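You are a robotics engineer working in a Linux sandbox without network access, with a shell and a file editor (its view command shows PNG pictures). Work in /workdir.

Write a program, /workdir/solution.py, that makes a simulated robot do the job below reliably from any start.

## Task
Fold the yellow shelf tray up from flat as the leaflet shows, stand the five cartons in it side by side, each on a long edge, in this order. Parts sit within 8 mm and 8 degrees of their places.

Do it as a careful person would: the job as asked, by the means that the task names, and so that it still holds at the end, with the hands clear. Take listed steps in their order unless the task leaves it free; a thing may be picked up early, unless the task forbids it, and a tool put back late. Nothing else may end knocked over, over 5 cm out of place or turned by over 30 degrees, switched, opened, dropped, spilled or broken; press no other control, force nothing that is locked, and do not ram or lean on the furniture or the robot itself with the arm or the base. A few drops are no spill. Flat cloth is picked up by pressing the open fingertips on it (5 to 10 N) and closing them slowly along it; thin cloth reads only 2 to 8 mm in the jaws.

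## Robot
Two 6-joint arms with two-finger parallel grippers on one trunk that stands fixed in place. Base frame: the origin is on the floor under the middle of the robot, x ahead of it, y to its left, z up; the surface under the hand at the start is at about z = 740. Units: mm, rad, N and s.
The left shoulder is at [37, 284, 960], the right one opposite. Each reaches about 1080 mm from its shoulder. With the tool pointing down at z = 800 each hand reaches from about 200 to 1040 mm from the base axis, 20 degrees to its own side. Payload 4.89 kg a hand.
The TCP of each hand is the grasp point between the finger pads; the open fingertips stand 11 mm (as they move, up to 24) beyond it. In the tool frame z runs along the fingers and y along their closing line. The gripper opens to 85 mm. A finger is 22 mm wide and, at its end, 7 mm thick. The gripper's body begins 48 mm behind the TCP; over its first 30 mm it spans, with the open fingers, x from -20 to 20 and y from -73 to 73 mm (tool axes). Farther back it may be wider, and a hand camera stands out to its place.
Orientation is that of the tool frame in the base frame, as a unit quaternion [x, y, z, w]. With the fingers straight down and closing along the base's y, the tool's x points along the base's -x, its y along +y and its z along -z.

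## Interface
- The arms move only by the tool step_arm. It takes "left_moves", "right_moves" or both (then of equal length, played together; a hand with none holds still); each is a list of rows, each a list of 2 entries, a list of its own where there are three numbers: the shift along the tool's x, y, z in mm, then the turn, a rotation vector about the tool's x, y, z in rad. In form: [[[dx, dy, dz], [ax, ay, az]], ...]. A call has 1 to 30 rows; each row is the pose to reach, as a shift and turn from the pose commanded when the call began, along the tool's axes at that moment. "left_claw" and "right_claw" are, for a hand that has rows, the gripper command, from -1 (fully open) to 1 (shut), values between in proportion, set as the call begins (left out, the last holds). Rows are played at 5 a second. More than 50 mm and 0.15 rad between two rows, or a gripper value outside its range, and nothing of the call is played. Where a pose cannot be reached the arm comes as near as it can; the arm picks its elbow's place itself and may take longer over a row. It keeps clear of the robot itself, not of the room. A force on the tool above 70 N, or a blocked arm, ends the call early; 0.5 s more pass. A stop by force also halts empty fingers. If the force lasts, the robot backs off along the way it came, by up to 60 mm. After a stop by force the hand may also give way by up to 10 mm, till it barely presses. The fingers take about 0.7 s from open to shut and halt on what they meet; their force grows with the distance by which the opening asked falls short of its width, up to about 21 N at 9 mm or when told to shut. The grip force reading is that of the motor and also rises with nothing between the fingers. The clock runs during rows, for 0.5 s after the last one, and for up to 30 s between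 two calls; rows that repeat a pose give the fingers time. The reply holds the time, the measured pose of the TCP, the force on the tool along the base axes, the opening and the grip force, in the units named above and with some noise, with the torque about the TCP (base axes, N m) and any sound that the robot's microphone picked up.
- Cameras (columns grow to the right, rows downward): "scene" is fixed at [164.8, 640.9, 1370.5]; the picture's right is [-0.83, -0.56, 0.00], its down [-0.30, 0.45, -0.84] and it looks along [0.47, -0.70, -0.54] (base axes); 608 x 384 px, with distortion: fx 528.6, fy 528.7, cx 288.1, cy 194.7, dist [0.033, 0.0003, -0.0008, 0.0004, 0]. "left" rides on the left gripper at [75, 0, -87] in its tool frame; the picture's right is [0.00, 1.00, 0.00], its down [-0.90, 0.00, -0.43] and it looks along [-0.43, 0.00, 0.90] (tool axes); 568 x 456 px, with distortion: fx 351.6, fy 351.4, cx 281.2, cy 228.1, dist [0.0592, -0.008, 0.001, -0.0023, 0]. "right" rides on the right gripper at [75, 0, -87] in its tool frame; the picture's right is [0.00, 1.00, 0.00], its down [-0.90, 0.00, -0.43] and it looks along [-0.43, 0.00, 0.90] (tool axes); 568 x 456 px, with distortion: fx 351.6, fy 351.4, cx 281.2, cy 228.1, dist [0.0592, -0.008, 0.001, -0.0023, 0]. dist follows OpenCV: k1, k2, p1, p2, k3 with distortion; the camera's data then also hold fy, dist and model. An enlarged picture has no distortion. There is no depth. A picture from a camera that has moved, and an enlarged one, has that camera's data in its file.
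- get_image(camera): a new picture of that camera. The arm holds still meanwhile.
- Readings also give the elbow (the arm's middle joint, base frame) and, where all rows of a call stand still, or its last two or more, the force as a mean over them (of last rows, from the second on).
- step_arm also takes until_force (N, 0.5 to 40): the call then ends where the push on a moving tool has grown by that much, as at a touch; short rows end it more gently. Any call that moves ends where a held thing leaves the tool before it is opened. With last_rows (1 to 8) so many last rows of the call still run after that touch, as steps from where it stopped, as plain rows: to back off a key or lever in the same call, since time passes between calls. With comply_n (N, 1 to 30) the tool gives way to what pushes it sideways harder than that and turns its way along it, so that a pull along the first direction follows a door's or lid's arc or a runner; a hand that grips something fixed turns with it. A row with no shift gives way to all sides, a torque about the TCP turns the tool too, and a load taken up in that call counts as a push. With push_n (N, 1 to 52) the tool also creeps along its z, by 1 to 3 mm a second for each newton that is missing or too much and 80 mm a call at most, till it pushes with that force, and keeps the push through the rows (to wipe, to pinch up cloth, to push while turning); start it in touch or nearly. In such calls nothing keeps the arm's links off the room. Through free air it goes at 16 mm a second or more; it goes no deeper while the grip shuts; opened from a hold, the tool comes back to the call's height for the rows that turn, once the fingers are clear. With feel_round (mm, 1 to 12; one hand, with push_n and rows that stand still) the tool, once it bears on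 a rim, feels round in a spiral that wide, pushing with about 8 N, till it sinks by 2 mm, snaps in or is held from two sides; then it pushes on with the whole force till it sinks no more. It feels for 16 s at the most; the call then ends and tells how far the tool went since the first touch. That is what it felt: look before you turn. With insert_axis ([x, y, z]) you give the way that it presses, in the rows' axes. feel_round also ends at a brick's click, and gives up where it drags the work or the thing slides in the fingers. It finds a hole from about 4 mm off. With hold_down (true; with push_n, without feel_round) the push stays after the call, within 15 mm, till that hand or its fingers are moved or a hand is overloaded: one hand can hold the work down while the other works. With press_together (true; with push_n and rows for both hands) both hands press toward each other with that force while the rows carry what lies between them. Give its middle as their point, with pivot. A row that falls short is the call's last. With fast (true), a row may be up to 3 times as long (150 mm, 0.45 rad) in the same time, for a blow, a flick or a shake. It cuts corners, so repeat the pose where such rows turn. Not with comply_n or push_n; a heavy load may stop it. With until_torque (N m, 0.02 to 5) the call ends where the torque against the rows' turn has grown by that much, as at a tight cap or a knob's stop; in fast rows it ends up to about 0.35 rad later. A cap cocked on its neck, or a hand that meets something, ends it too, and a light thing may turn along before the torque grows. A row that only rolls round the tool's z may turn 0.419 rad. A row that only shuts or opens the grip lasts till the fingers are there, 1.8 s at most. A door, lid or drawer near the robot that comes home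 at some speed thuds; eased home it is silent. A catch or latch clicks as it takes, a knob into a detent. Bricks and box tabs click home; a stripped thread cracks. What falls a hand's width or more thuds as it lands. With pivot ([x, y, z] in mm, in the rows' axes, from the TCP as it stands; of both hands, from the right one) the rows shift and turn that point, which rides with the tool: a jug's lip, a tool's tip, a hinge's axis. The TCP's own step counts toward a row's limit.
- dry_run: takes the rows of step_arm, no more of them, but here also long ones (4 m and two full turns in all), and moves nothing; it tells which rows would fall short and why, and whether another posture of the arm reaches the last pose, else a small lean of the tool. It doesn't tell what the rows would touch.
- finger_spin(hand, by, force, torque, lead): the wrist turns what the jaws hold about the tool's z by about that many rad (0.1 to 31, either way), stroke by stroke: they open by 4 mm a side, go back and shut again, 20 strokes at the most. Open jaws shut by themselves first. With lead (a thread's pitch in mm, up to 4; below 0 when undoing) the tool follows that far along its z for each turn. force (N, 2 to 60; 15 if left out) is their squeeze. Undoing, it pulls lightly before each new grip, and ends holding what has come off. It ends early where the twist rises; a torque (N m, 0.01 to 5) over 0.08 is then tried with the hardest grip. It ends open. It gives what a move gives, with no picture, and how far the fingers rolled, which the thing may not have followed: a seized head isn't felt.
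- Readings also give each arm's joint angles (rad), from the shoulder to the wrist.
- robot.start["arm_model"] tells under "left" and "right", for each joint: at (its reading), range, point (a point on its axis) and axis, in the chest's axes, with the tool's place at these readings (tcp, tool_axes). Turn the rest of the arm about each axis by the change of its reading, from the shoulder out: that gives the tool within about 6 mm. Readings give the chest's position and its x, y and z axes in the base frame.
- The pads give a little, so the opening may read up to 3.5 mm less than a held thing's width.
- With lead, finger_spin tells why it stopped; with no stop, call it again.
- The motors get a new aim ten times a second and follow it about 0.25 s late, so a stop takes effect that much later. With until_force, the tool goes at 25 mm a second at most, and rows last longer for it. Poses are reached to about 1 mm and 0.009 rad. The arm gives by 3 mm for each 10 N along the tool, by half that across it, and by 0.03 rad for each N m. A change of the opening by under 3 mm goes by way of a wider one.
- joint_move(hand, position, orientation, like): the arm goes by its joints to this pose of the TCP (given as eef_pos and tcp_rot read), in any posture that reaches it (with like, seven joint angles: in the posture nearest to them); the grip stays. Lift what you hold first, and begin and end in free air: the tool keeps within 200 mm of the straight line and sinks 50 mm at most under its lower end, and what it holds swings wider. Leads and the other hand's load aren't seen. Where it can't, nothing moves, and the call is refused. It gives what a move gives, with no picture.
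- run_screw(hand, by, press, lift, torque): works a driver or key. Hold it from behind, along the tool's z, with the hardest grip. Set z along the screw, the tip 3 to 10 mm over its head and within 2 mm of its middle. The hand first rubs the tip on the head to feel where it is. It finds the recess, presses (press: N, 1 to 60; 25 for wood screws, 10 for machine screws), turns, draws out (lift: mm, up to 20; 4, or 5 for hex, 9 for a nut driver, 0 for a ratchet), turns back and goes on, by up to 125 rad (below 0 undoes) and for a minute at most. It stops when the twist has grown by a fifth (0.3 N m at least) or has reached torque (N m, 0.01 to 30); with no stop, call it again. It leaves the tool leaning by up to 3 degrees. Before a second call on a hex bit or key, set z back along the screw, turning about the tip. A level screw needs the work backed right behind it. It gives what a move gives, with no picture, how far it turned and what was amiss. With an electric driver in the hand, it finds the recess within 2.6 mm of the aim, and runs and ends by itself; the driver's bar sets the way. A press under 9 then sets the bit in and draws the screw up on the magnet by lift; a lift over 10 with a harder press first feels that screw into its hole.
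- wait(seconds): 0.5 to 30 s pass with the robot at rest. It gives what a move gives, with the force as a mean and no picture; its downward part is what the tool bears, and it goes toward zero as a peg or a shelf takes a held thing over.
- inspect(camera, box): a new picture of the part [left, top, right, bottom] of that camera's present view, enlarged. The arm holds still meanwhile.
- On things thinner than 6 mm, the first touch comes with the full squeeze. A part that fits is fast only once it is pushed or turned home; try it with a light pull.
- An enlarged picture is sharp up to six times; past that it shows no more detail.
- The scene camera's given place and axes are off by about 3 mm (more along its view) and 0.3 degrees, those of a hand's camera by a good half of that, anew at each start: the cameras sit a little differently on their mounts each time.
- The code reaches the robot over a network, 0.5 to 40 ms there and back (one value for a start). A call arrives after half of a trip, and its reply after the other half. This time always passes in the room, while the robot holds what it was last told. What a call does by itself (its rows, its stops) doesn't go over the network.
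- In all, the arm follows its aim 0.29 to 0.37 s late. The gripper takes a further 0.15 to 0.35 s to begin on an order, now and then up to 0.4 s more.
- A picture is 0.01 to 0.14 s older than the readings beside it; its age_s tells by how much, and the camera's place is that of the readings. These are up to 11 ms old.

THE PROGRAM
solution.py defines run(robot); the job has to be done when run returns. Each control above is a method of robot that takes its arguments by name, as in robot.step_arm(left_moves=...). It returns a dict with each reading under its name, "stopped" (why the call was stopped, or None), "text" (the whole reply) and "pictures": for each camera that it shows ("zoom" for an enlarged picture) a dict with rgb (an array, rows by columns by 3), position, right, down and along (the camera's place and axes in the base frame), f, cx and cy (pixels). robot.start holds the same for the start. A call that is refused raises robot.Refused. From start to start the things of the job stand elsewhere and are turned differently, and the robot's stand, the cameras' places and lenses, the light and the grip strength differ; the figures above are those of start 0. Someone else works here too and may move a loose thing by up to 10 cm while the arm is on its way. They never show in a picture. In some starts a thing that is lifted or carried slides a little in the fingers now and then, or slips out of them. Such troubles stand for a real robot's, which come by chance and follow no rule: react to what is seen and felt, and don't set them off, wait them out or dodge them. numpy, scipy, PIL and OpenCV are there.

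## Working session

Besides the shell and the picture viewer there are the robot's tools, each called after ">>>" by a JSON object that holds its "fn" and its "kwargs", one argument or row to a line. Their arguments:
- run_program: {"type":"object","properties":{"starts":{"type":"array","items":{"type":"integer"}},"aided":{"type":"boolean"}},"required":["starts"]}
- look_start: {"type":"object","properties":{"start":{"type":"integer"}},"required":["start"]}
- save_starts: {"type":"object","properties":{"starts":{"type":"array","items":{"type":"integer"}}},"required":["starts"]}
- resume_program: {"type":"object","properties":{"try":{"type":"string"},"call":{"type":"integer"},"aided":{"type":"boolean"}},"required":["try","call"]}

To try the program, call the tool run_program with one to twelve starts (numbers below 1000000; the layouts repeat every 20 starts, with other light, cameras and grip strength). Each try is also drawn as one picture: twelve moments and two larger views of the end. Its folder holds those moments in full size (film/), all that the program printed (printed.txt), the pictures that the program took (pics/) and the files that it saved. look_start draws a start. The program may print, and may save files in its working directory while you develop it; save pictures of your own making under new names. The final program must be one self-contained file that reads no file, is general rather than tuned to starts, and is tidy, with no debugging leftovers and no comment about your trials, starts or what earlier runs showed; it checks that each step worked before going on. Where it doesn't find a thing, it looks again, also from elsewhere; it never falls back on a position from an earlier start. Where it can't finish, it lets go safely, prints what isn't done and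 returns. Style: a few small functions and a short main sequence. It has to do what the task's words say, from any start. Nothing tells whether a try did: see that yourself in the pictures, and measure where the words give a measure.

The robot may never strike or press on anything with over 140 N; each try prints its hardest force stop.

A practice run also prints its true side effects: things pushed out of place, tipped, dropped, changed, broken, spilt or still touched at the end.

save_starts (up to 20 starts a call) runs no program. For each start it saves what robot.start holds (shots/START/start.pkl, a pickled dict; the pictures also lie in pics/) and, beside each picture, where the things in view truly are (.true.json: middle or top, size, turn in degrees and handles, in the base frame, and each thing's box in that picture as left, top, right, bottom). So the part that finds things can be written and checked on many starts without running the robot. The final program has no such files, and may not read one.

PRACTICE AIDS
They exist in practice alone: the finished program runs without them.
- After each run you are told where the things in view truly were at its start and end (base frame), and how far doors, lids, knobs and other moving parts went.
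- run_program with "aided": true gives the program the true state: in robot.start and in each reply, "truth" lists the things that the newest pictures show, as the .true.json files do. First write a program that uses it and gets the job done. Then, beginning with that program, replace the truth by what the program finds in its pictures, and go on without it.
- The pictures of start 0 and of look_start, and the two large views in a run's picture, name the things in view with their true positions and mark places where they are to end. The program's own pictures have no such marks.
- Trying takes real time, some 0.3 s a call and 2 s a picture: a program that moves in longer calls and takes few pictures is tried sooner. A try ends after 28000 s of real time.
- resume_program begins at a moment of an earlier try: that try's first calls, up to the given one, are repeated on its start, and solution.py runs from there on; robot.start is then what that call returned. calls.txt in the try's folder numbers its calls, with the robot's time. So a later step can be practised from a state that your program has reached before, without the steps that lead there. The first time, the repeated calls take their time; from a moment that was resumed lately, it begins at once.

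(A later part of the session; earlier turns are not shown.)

```bash
cd /workdir; ls; ls dev runs; cat dev/lib.py
```

```text
dev
pics
runs
shots
solution.py
start0
dev:
both.py
c1.py
coll.py
e1.py
e2.py
e3.py
e4.py
e5.py
e6.py
geo.py
grip.py
lib.py
o.png
sheet.py
sheet0.png
sheet1.png
tab.py

runs:
002_start1
003_start12
004_start7
005_start7
006_start7
007_start7
008_start7
009_start7
010_start7
011_start7
012_start7
013_start7
014_start7
015_start7
016_start7
import numpy as np, cv2
from scipy.spatial.transform import Rotation as Rot, Slerp

def unit(v):
    v=np.asarray(v,float); return v/np.linalg.norm(v)

def down(yaw=0.0):
    return Rot.from_euler('z',yaw).as_matrix()@np.diag([-1.,1,-1])

class Bot:
    def __init__(s,robot):
        s.r=robot; s.last=robot.start
        s.cmd={h:s.pose(h) for h in ('left','right')}
    def pose(s,h):
        return np.array(s.last[h+'_eef_pos'],float),Rot.from_quat(s.last[h+'_tcp_rot']).as_matrix()
    def force(s,h): return np.array(s.last[h+'_wrist_force'])
    def path(s,h,wps,step=40,turn=0.12):
        p,R=s.cmd[h]; out=[]
        for q,Q in wps:
            q=np.asarray(q,float)
            if Q is None: Q=R
            rv=Rot.from_matrix(R.T@Q).as_rotvec()
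            n=max(1,int(np.ceil(max(np.linalg.norm(q-p)/step,np.linalg.norm(rv)/turn))))
            for i in range(1,n+1):
                out.append((p+(q-p)*i/n,R@Rot.from_rotvec(rv*i/n).as_matrix()))
            p,R=q,Q
        return out
    def play(s,paths,claws={},**kw):
        n=max(len(v) for v in paths.values())
        paths={h:v+[v[-1]]*(n-len(v)) for h,v in paths.items()}
        guard(s,paths,claws)
        for a in range(0,n,30):
            args=dict(kw); old=dict(s.cmd)
            for h,v in paths.items():
                p,R=s.cmd[h]
                args[h+'_moves']=[[(R.T@(q-p)).tolist(),Rot.from_matrix(R.T@Q).as_rotvec().tolist()] for q,Q in v[a:a+30]]
                if h in claws: args[h+'_claw']=claws[h]
            s.last=s.r.step_arm(**args)
            for h,v in paths.items(): s.cmd[h]=v[a:a+30][-1]
            for l in s.last['text'].split('\n'):
                if not l.startswith(('left_','right_','chest','clock','left joints','right joints','stopped in','stops so')): print('NOTE',l)
            for h in paths:
                e=np.linalg.norm(s.pose(h)[0]-s.cmd[h][0])
                if not s.last['stopped'] and (e>12 or 'push_n' in kw):
                    if 'push_n' not in kw: print('OFF',h,e)
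                    s.cmd[h]=(s.pose(h)[0],s.cmd[h][1])
            if s.last['stopped']:
                if 'as was asked' not in s.last['stopped']: print('STOPPED',s.last['stopped'])
                for h in paths: s.cmd[h]=s.nearest(h,[old[h]]+paths[h][a:a+30])
                return False
        return True
    def nearest(s,h,rows):
        m=s.pose(h)[0]; best=(1e9,rows[0])
        for (p,R),(q,Q) in zip(rows,rows[1:]):
            d=q-p; t=np.clip((m-p)@d/max(d@d,1e-9),0,1); e=np.linalg.norm(p+t*d-m)
            if e<best[0]: best=(e,(p+t*d,R@Rot.from_rotvec(t*Rot.from_matrix(R.T@Q).as_rotvec()).as_matrix()))
        return best[1] if best[0]<4 else s.pose(h)
    def go(s,h,p,R=None,claw=None,step=40,turn=0.12,**kw):
        return s.play({h:s.path(h,[(p,R)],step,turn)},{} if claw is None else {h:claw},**kw)
    def pic(s,c):
        s.last2=s.r.get_image(camera=c); return s.last2['pictures'][c]

def truths(b,cams=('scene',)):
    out={}
    for c in cams:
        b.pic(c)
        for t in b.last2['truth']:
            if 'shelf' in t['name']: out[t['name'].replace('yellow shelf tray','').strip() or 'base']=t
    return out
def show(b,label,cams=('scene',)):
    T=truths(b,cams)
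    print(label,{''.join(w[0] for w in k.split()):(t['now'] if 'now' in t else (t['centre'],t['yaw'],t['tilt'])) for k,t in sorted(T.items()) if abs(t.get('now',5))>1})
    return T
class Frame:
    def __init__(s,c,yaw):
        s.c=np.array([c[0],c[1],740.]); s.R=Rot.from_euler('z',yaw).as_matrix()
    def p(s,u,v,z): return s.c+s.R@[u,v,z]
    def inv(s,p): return s.R.T@(np.asarray(p)-s.c)
def st(b,h,F,tip=0):
    p,R=b.pose(h)
    return f"{h} p={np.round(F.inv(p+R[:,2]*tip),1)} f={np.round(F.R.T@b.force(h),1)} w={b.last[h+'_grip_width']}"

def dry(b,paths):
    args={}
    for h,v in paths.items():
        p,R=b.cmd[h]
        args[h+'_moves']=[[(R.T@(q-p)).tolist(),Rot.from_matrix(R.T@Q).as_rotvec().tolist()] for q,Q in v]
    return b.r.dry_run(**args)

OTHER={'left':'right','right':'left'}
def tipz(w): return np.sqrt(57.5**2-(w/2-5.7)**2)-33.2
def claw(w): return 1-w/42.5
def frame_of(T):
    t=T['base'] if isinstance(T,dict) else [t for t in T if t['name']=='yellow shelf tray'][0]
    return Frame(t['centre'],np.radians(t['yaw']%180))
def tool(F,psi):
    # psi=0: camera toward +v
    return F.R@down(psi-np.pi/2)
def spin_path(b,h,p,R,step=45):
    p0,R0=b.cmd[h]
    y=lambda M: np.arctan2(-M[0,1],M[1,1])
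    a,c=y(R0),y(R)
    if abs(a-c)>2.5: return b.path(h,[((p0+p)/2,down((a+c)/2)),(p,R)],step,.14)
    return b.path(h,[(p,R)],step,.14)
def travel(b,goals,claws={},top=740+190):
    up={h:b.path(h,[(np.r_[b.cmd[h][0][:2],max(top,b.cmd[h][0][2])],None)]) for h in goals if b.cmd[h][0][2]<top-1}
    if up: b.play(up)
    b.play({h:spin_path(b,h,np.r_[p[:2],max(top,p[2])],R) for h,(p,R) in goals.items()},claws)
    b.play({h:b.path(h,[(p,R)]) for h,(p,R) in goals.items()})
def press(b,h,n):
    p,R=b.cmd[h]
    b.go(h,p-[0,0,14],step=2.5,until_force=3)
    b.play({h:[b.cmd[h]]*5},push_n=n,hold_down=True)


def sync(b,h):
    b.cmd[h]=(b.pose(h)[0],b.cmd[h][1])
def lift_off(b,h,d=(0,0,45)):
    p,R=b.cmd[h]
    q=p+d
    b.r_last=b.r.step_arm(**{h+'_moves':[[(R.T@d*k).tolist(),[0,0,0]] for k in (.5,1,1)]}); b.last=b.r_last; sync(b,h)
def follow(b,h,F,pts,R,w=0,step=7,**kw):
    return b.play({h:b.path(h,[(F.p(u,v,z+tipz(w)),R) for u,v,z in pts],step=step)},**kw)
def peel(b,h,F,edge,out,R,force,angle):
    edge=np.array(edge,float); out=np.array(out,float)
    at=lambda d,z: F.p(*(edge+out*d),z)
    b.go(h,at(16.5,18),step=2.5,until_force=2)
    z=F.inv(b.cmd[h][0])[2]
    b.go(h,at(10,z))
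    o=F.R@np.r_[out,0]; ax=(-R.T@o).round(3).tolist()
    b.play({h:[b.cmd[h]]*6},push_n=force,insert_axis=ax);print(st(b,h,F),st(b,OTHER[h],F))
    p=b.cmd[h][0]
    arc=lambda a: 51.5*(o*np.cos(np.radians(a+3))+[0,0,np.sin(np.radians(a))])
    b.play({h:[(p+arc(a)-arc(0),R) for a in np.linspace(0,angle,10)[1:]]},push_n=force,insert_axis=ax);print(st(b,h,F));show(b,'')
    b.r.wait(seconds=3)
    lift_off(b,h,o*28+[0,0,-8]); show(b,'rest')
def long_wall(b,F,s,h):
    e=1 if h=='left' else -1; o=OTHER[h]; R=tool(F,0)
    travel(b,{o:(F.p(-e*56,-s*28,tipz(85)+8),R),h:(F.p(e*25,s*123,24+8),R)},{o:-1,h:1},top=740+130)
    press(b,o,35)
    peel(b,h,F,(e*25,s*106.5),(0,s),R,13,36)
    follow(b,h,F,[(e*70,s*124,2)],R,step=20)
    pts=[(e*70,s*v,z) for v,z in [(116,2),(113,12),(107,24),(98,33),(85,38),(66,38),(52,36),(42,31),(34,24),(30,16)]]
    follow(b,h,F,pts,R);print(st(b,h,F));show(b,'')
    b.r.wait(seconds=10)
    follow(b,h,F,pts[::-1][:5]+[(e*70,s*90,45)],R,step=10)
    lift_off(b,o)
    return show(b,'released')
def hold_across(b,F,h,p,R,w=1):
    e=1 if h=='left' else -1; o=OTHER[h]
    travel(b,{o:(F.p(-e*55,0,tipz(35)+8),tool(F,e*np.pi/2)),h:(p,R)},{o:claw(35),h:w},top=740+140)
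    press(b,o,30)
def ears(b,F,h):
    e=1 if h=='left' else -1; R=tool(F,-e*np.pi/2)
    hold_across(b,F,h,F.p(e*135,0,24+70),R)
    for s in (1,-1):
        pts=[(e*u,s*v,15) for u,v in [(132,88),(140,65),(138,45),(128,29),(113,21),(98,20),(85,26)]]
        follow(b,h,F,[(e*132,s*88,70),pts[0]],R,step=30)
        follow(b,h,F,pts,R);print(st(b,h,F));show(b,'ear',(h,))
        b.r.wait(seconds=10)
        follow(b,h,F,pts[::-1][:4]+[(e*132,s*25,70)],R,step=12);show(b,'ear rest',(h,))
    lift_off(b,OTHER[h])
def end_wall(b,F,h):
    e=1 if h=='left' else -1; R=tool(F,-e*np.pi/2); R2=tool(F,0)
    hold_across(b,F,h,F.p(e*231,0,24+8),R)
    peel(b,h,F,(e*214.5,0),(e,0),R,7,45)
    follow(b,h,F,[(e*232,0,2)],R,step=20)
    for pts in ([(213,2),(209,12),(202,26),(192,40)],[(178,54),(160,66)],[(135,74),(108,78)]):
        follow(b,h,F,[(e*(u+11),0,z) for u,z in pts],R);print(st(b,h,F));show(b,'')
    follow(b,h,F,[(e*121,0,78)],R2)
    follow(b,h,F,[(e*138,0,78)],R2,35,claws={h:claw(35)});show(b,'spun')
    for pts in ([(120,76),(105,70)],[(95,63),(92.5,55)],[(92.5,40)],[(92.5,25)]):
        follow(b,h,F,[(e*u,0,z) for u,z in pts],R2,35);print(st(b,h,F));show(b,'')
    for w,u in ((24,98),(14,103),(0,105.3)):
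        follow(b,h,F,[(e*u,0,25)]*4,R2,max(w,7),claws={h:claw(w)});print(st(b,h,F));show(b,'')
    b.play({h:[b.cmd[h]]*3},{h:claw(35)})
    lift_off(b,h,np.array([0,0,70]));show(b,'locked',('scene',h))
    lift_off(b,OTHER[h])
```

```bash
cd /workdir; cat dev/coll.py; cat dev/e4.py; cat runs/016_start7/printed.txt | cut -c1-250
```

```text
from scipy.spatial.distance import cdist as _cdist
def _seg(a,b,r,step=None):
    a,b=np.array(a,float),np.array(b,float); n=max(2,int(np.linalg.norm(b-a)/(step or r*.7))+2)
    return np.c_[np.linspace(a,b,n),np.full(n,r)]
_G={}
def grip_spheres(w):
    w=int(round(min(max(w,0),85)/5)*5)
    if w in _G: return _G[w]
    a=np.arcsin((w/2-5.7)/57.5); Fp=np.array([13.2+57.5*np.sin(a),-77.5+57.5*np.cos(a)]); Cp=Fp+[18,-6.5]
    d=np.radians(40)-a; K=np.array([30.6+31.5*np.cos(d)+3.76*np.sin(d),-83.5+31.5*np.sin(d)-3.76*np.cos(d)])
    tip=Fp[1]+44.3; S=[]
    for s in (1,-1):
        for x in (-7.5,0,7.5):
            S.append(_seg((x,s*(w/2+3.5),tip-3.5),(x,s*(w/2+3.5),tip-36),3.7,4))
            S.append(_seg((x*.6,s*(w/2+9),tip-10),(x*.6,s*(w/2+9),tip-40),4.2,4))
            for A,B in ((Fp,Cp),(Cp,K),(K,(30.6,-83.5))): S.append(_seg((x,s*A[0],A[1]),(x,s*B[0],B[1]),6.5,6))
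            S.append(_seg((x*1.75,s*Fp[0],Fp[1]),(x*1.75,s*13.2,-77.5),6.5,6))
        S.append(_seg((0,s*10,-62),(0,s*30,-95),13))
        S.append(_seg((-44,s*7,-94),(-44,s*7,-110),13))
    S+= [_seg((0,0,-130),(0,0,-200),39,12),np.array([[81,0,-99,20.]]),_seg((40,0,-122),(70,0,-108),7)]
    S+= [np.array([[27*np.cos(t),27*np.sin(t),-113,12] for t in np.arange(0,6.28,.5)])]
    _G[w]=np.vstack(S); return _G[w]
def arm_fk(M,q):
    T=np.eye(4); P=[];A=[]
    for i in range(7):
        p=T[:3,:3]@M['point'][i]+T[:3,3]; a=T[:3,:3]@M['axis'][i]; P.append(p);A.append(a)
        if i==2: continue
        R=Rot.from_rotvec(a*(q[i]-M['at'][i])).as_matrix(); D=np.eye(4); D[:3,:3]=R; D[:3,3]=p-R@p; T=D@T
    o=np.array([0,0,960.])
    return np.array(P)+o,np.array(A),T[:3,:3]@M['tcp']+T[:3,3]+o,T[:3,:3]@np.array(M['tool_axes']).T
def arm_ik(M,p,R,q):
    q=np.array(q,float)
    for it in range(40):
        P,A,t,Q=arm_fk(M,q); e=np.r_[p-t,300*Rot.from_matrix(R@Q.T).as_rotvec()]
        if np.linalg.norm(e)<.5: break
        J=np.vstack([np.cross(A,t-P).T,300*A.T]); dq=np.linalg.solve(J.T@J+25*np.eye(7),J.T@e); q+=dq*min(1,.4/np.abs(dq).max())
    return q,np.linalg.norm(e)
def arm_spheres(M,q):
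    P,A,t,Q=arm_fk(M,q); z=Q[:,2]; w2=t-242*z; n=unit(P[5]-P[4]); m=unit(w2-P[5])
    return np.vstack([_seg(P[1],P[3]+n*138,60),_seg(P[3]+n*138,P[3],60),_seg(P[3],P[4],44),_seg(P[4]-n*18,P[5],42),_seg(P[5]-m*18,w2,42),_seg(w2-z*18,w2+z*50,42)])
def hand_spheres(p,R,w):
    G=grip_spheres(w); return np.c_[G[:,:3]@R.T+p,G[:,3]]
def gap(A,B): return (_cdist(A[:,:3],B[:,:3])-A[:,3:]-B[:,3]).min()
def guard(b,paths,claws):
    M=b.r.start['arm_model'] if 'arm_model' in b.r.start else ARM_MODEL
    q={h:b.last[h+'_joint angles'] for h in M}; worst=(1e9,)
    for i in range(len(next(iter(paths.values())))):
        S={}
        for h in M:
            p,R=paths[h][i] if h in paths else b.cmd[h]
            q[h],_=arm_ik(M[h],p,R,q[h])
            w=(1-claws[h])*42.5 if h in claws else b.last[h+'_grip_width']
            S[h]=(hand_spheres(p,R,w),arm_spheres(M[h],q[h]))
        g=gap(S['left'][0],S['right'][0]); a=min(gap(np.vstack(S['left']),S['right'][1]),gap(S['left'][1],S['right'][0]))
        worst=min(worst,(min(g,a),round(g),round(a),i))
    if worst[0]<12: print('CLOSE hand/arm/row',worst[1:])
    if worst[0]<2: raise RuntimeError('hands would meet')
ARM_MODEL={'left': {'at': [0.17052, 0.1857, 0.0, 1.65894, 1.84464, 1.5708, 0.17052], 'range': [[-2.96706, 2.96706], [-1.65806, 1.95477], [0.0, 0.0], [0.03491, 2.86234], [-1.15192, 4.76475], [-2.96706, 2.96706], [-3.05433, 3.05433]], 'point': [[60.0, 420.0, 0.0], [36.6, 284.0, 0.0], [36.6, 284.0, 0.0], [136.2, 399.8, 417.7], [508.1, 335.8, 311.7], [486.5, 210.6, 311.7], [585.1, 193.6, 211.7]], 'axis': [[0.0, 0.0, -1.0], [0.1696, 0.9855, 0.0], [0.0, 0.0, 0.0], [0.1696, 0.9855, 0.0], [-0.1696, -0.9855, 0.0], [0.9855, -0.1696, 0.0], [0.0, 0.0001, 1.0]], 'slides': [False, False, False, False, False, False, False], 'tcp': [585.1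, 193.6, 69.6], 'tool_axes': [[-1.0, 0.0, 0.0], [0.0, 1.0, -0.0001], [0.0, -0.0001, -1.0]]}, 'right': {'at': [0.12915, -0.02967, 0.0, 1.76418, 1.73451, 1.5708, 0.12915], 'range': [[-2.96706, 2.96706], [-1.65806, 1.95477], [0.0, 0.0], [0.03491, 2.86234], [-1.15192, 4.76475], [-2.96706, 2.96706], [-3.05433, 3.05433]], 'point': [[60.0, -420.0, 0.0], [42.2, -283.2, 0.0], [42.2, -283.2, 0.0], [46.6, -414.7, 424.8], [430.1, -364.9, 360.9], [413.8, -239.0, 360.9], [512.9, -226.1, 260.9]], 'axis': [[0.0, 0.0, 1.0], [-0.1287, 0.9917, 0.0], [0.0, 0.0, 0.0], [-0.1287, 0.9917, 0.0], [0.1287, -0.9917, 0.0], [-0.9917, -0.1287, 0.0], [0.0, 0.0001, -1.0]], 'slides': [False, False, False, False, False, False, False], 'tcp': [512.9, -226.1, 118.9], 'tool_axes': [[-1.0, 0.0, 0.0], [0.0, 1.0, 0.0001], [0.0, 0.0001, -1.0]]}}
def run(robot):
    b=Bot(robot)
    F=frame_of(robot.start['truth'])
    F=frame_of(long_wall(b,F,1,'left'))
    F=frame_of(long_wall(b,F,-1,'right'))
    ears(b,F,'left')
    ears(b,F,'right')
    F=frame_of(show(b,'ears'))
    end_wall(b,F,'right')
    travel(b,{'left':(F.p(200,100,250),down()),'right':(F.p(-200,100,250),down())})
    show(b,'end',('scene','left'))
left p=[ 25.2 117.4  24. ] f=[ 3.1 13.7  3.5] w=0.0 right p=[-55.9 -27.8  11.8] f=[-2.   6.3 32.7] w=85.5
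left p=[ 25.7 108.   53.3] f=[2.5 6.6 1.2] w=0.0
 {'b': ([707.0, -24.0, 741.0], -92.0, 0), 'fw': 34.4}
rest {'b': ([707.0, -24.0, 741.0], -91.0, 0), 'fw': 14.5}
left p=[68.9 31.9 45. ] f=[-1.8  9.2  9.3] w=0.0
 {'b': ([707.0, -24.0, 741.0], -91.0, 0), 'fw': 148.8, 'lfe': -21.7, 'rfe': -21.7}
released {'b': ([707.0, -23.0, 741.0], -92.0, 0), 'fw': 90.5, 'lfe': -19.1, 'rfe': -19.1}
right p=[ -25.9 -117.8   25.3] f=[  0.1 -12.7   0.3] w=0.0 left p=[54.3 27.3 11.9] f=[ 3.2  8.4 36.3] w=85.7
right p=[ -26.1 -107.9   55.3] f=[-0.2 -6.1  1.4] w=0.0
 {'bw': 36.8, 'b': ([707.0, -23.0, 741.0], -92.0, 0), 'fw': 90.5, 'lfe': -19.0}
rest {'bw': 16.1, 'b': ([707.0, -24.0, 741.0], -92.0, 0), 'fw': 90.5, 'lfe': -19.0, 'rfe': -19.0}
right p=[-70.1 -33.5  45.5] f=[-1.5 -9.   8.8] w=0.0
 {'bw': 148.7, 'b': ([707.0, -24.0, 741.0], -92.0, 0), 'fw': 90.5, 'lbe': -21.5, 'lfe': -19.0, 'rbe': -21.5, 'rfe': -19.0}
released {'bw': 92.3, 'b': ([708.0, -24.0, 741.0], -92.0, 0), 'fw': 90.5, 'lbe': -26.3, 'lfe': -19.0, 'rbe': -26.3}
left p=[84.7 24.6 39.1] f=[ 0.8 -0.3  0. ] w=0.2
ear {'bw': 92.2, 'b': ([713.0, -25.0, 741.0], -95.0, 0), 'fw': 82.8, 'lbe': -26.3, 'lfe': 159.5, 'lwt': 1.3, 'rbe': -26.3, 'rfe': -19.0}
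ear rest {'bw': 92.2, 'b': ([713.0, -25.0, 741.0], -95.0, 0), 'fw': 81.3, 'lfe': 95.2, 'lwt': 1.2, 'rbe': -26.3, 'rfe': -19.0}
left p=[ 83.3 -27.8  40.3] f=[0.8 0.6 0. ] w=0.2
ear {'bw': 88.5, 'b': ([711.0, -24.0, 741.0], -93.0, 0), 'fw': 81.3, 'lbe': 146.3, 'lfe': 95.2, 'lwt': 1.3, 'rbe': -26.3, 'rfe': -19.0}
ear rest {'bw': 86.0, 'b': ([711.0, -24.0, 741.0], -93.0, 0), 'fw': 81.3, 'lbe': 86.7, 'lfe': 95.1, 'lwt': 1.3, 'rbe': -26.3, 'rfe': -19.0}
right p=[-84.9  24.8  38.4] f=[0.2 0.9 0.5] w=0.0
ear {'bw': 86.0, 'b': ([711.0, -24.0, 741.0], -93.0, 0), 'fw': 86.4, 'lbe': 86.7, 'lfe': 95.1, 'lwt': 1.2, 'rbe': -26.3, 'rfe': 147.2}
ear rest {'bw': 86.0, 'b': ([711.0, -24.0, 741.0], -94.0, 0), 'fw': 84.4, 'lbe': 86.7, 'lfe': 95.1, 'lwt': 1.2, 'rfe': 87.8}
right p=[-85.  -26.2  37.8] f=[-0.1  0.1 -0.6] w=0.0
ear {'bw': 87.7, 'b': ([712.0, -24.0, 741.0], -94.0, 0), 'fw': 84.4, 'lbe': 86.7, 'lfe': 95.1, 'lwt': 1.2, 'rbe': 148.3, 'rfe': 87.8}
ear rest {'bw': 85.4, 'b': ([712.0, -24.0, 741.0], -94.0, 0), 'fw': 84.4, 'lbe': 86.7, 'lfe': 95.1, 'lwt': 1.2, 'rbe': 88.0, 'rfe': 87.8}
ears {'bw': 85.4, 'b': ([712.0, -24.0, 741.0], -94.0, 0), 'fw': 84.4, 'lbe': 86.7, 'lfe': 95.1, 'rbe': 88.0, 'rfe': 87.8}
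right p=[-214.7   -1.7   31.5] f=[ 0.  -0.6  1.5] w=0.0 left p=[54.1 -0.3 24. ] f=[ 3.3  7.5 29.2] w=37.0
right p=[-179.1   -1.    67.4] f=[-0.  -1.2  0.8] w=0.0
 {'bw': 85.4, 'b': ([712.0, -24.0, 741.0], -94.0, 0), 'fw': 84.4, 'lbe': 86.7, 'lfe': 95.1, 'rbe': 88.0, 'rfe': 87.8}
rest {'bw': 85.4, 'b': ([712.0, -24.0, 741.0], -94.0, 0), 'fw': 84.4, 'lbe': 86.6, 'lfe': 95.1, 'lwt': 1.2, 'rfe': 87.8}
right p=[-2.04e+02 -1.00e-01  6.19e+01] f=[ 0.  -0.4  0.5] w=0.0
 {'bw': 85.4, 'b': ([712.0, -24.0, 741.0], -94.0, 0), 'fw': 84.4, 'lbe': 86.6, 'lfe': 95.1, 'rbe': 88.0, 'rfe': 87.8}
right p=[-1.711e+02 -1.000e-01  8.880e+01] f=[ 0.4 -0.2  0.4] w=0.0
 {'bw': 85.4, 'b': ([712.0, -25.0, 741.0], -94.0, 0), 'fw': 84.4, 'lbe': 86.6, 'lfe': 95.1, 'rbe': 88.0, 'rfe': 87.8}
right p=[-120.6    1.5  100.6] f=[0.1 0.1 0.6] w=0.0
 {'bw': 85.4, 'b': ([712.0, -25.0, 741.0], -94.0, 0), 'fw': 84.4, 'lbe': 86.6, 'lfe': 95.1, 'lwt': 1.2, 'rbe': 88.0, 'rfe': 87.8}
spun {'bw': 85.4, 'b': ([713.0, -25.0, 741.0], -94.0, 0), 'fw': 84.4, 'lbe': 86.6, 'lfe': 95.1, 'lwt': 1.2, 'rbe': 88.0, 'rfe': 87.8}
right p=[-106.2   -0.2   90.6] f=[-0.2 -0.5  0. ] w=34.8
 {'bw': 85.4, 'b': ([713.0, -25.0, 741.0], -94.0, 0), 'fw': 84.4, 'lbe': 86.6, 'lfe': 95.1, 'lwt': 1.2, 'rbe': 88.0, 'rfe': 87.8}
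right p=[-92.5   0.1  76.3] f=[-0.6 -0.3 -0.3] w=34.8
 {'bw': 85.4, 'b': ([713.0, -25.0, 741.0], -94.0, 0), 'fw': 84.4, 'lbe': 86.6, 'lfe': 95.1, 'lwt': 1.2, 'rbe': 88.0, 'rfe': 87.8}
right p=[-93.8  -0.8  61.1] f=[ 0.5 -0.7  0.1] w=34.8
 {'bw': 85.4, 'b': ([713.0, -25.0, 741.0], -94.0, 0), 'fw': 84.4, 'lbe': 86.6, 'lfe': 95.1, 'lwt': 1.2, 'rbe': 88.0, 'rfe': 87.8}
right p=[-93.6  -0.3  46. ] f=[ 0.2 -0.2  0.2] w=34.8
 {'bw': 85.4, 'b': ([713.0, -25.0, 741.0], -94.0, 0), 'fw': 84.4, 'lbe': 86.6, 'lfe': 95.1, 'rbe': 88.0, 'rfe': 87.8}
right p=[-99.2  -0.6  47.9] f=[ 0.2  0.4 -0.2] w=23.9
 {'bw': 85.4, 'b': ([713.0, -25.0, 741.0], -94.0, 0), 'fw': 84.3, 'lbe': 86.6, 'lfe': 95.1, 'rbe': 88.0, 'rfe': 87.8}
right p=[-104.2   -0.5   48. ] f=[ 0.3 -0.1  0.5] w=13.9
 {'bw': 85.4, 'b': ([713.0, -25.0, 741.0], -94.0, 0), 'fw': 84.3, 'lbe': 86.6, 'lfe': 95.1, 'rbe': 88.0, 'rfe': 87.7}
right p=[-105.7   -0.8   47.7] f=[-0.6  1.7  0.1] w=2.0
 {'bw': 85.4, 'b': ([713.0, -25.0, 741.0], -94.0, 0), 'fw': 84.3, 'lbe': 86.6, 'lfe': 95.1, 'rbe': 90.4, 'rfe': 90.3}
locked {'bw': 85.4, 'b': ([713.0, -25.0, 741.0], -94.0, 0), 'fw': 84.3, 'lbe': 86.6, 'lfe': 95.1, 'lwt': 1.1, 'rbe': 88.0, 'rfe': 87.8}
end {'b': ([713.0, -25.0, 741.0], -94.0, 0), 'lbe': 86.6, 'lfe': 95.1, 'lwt': 1.1, 'rbe': 88.0, 'rfe': 87.8}
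```

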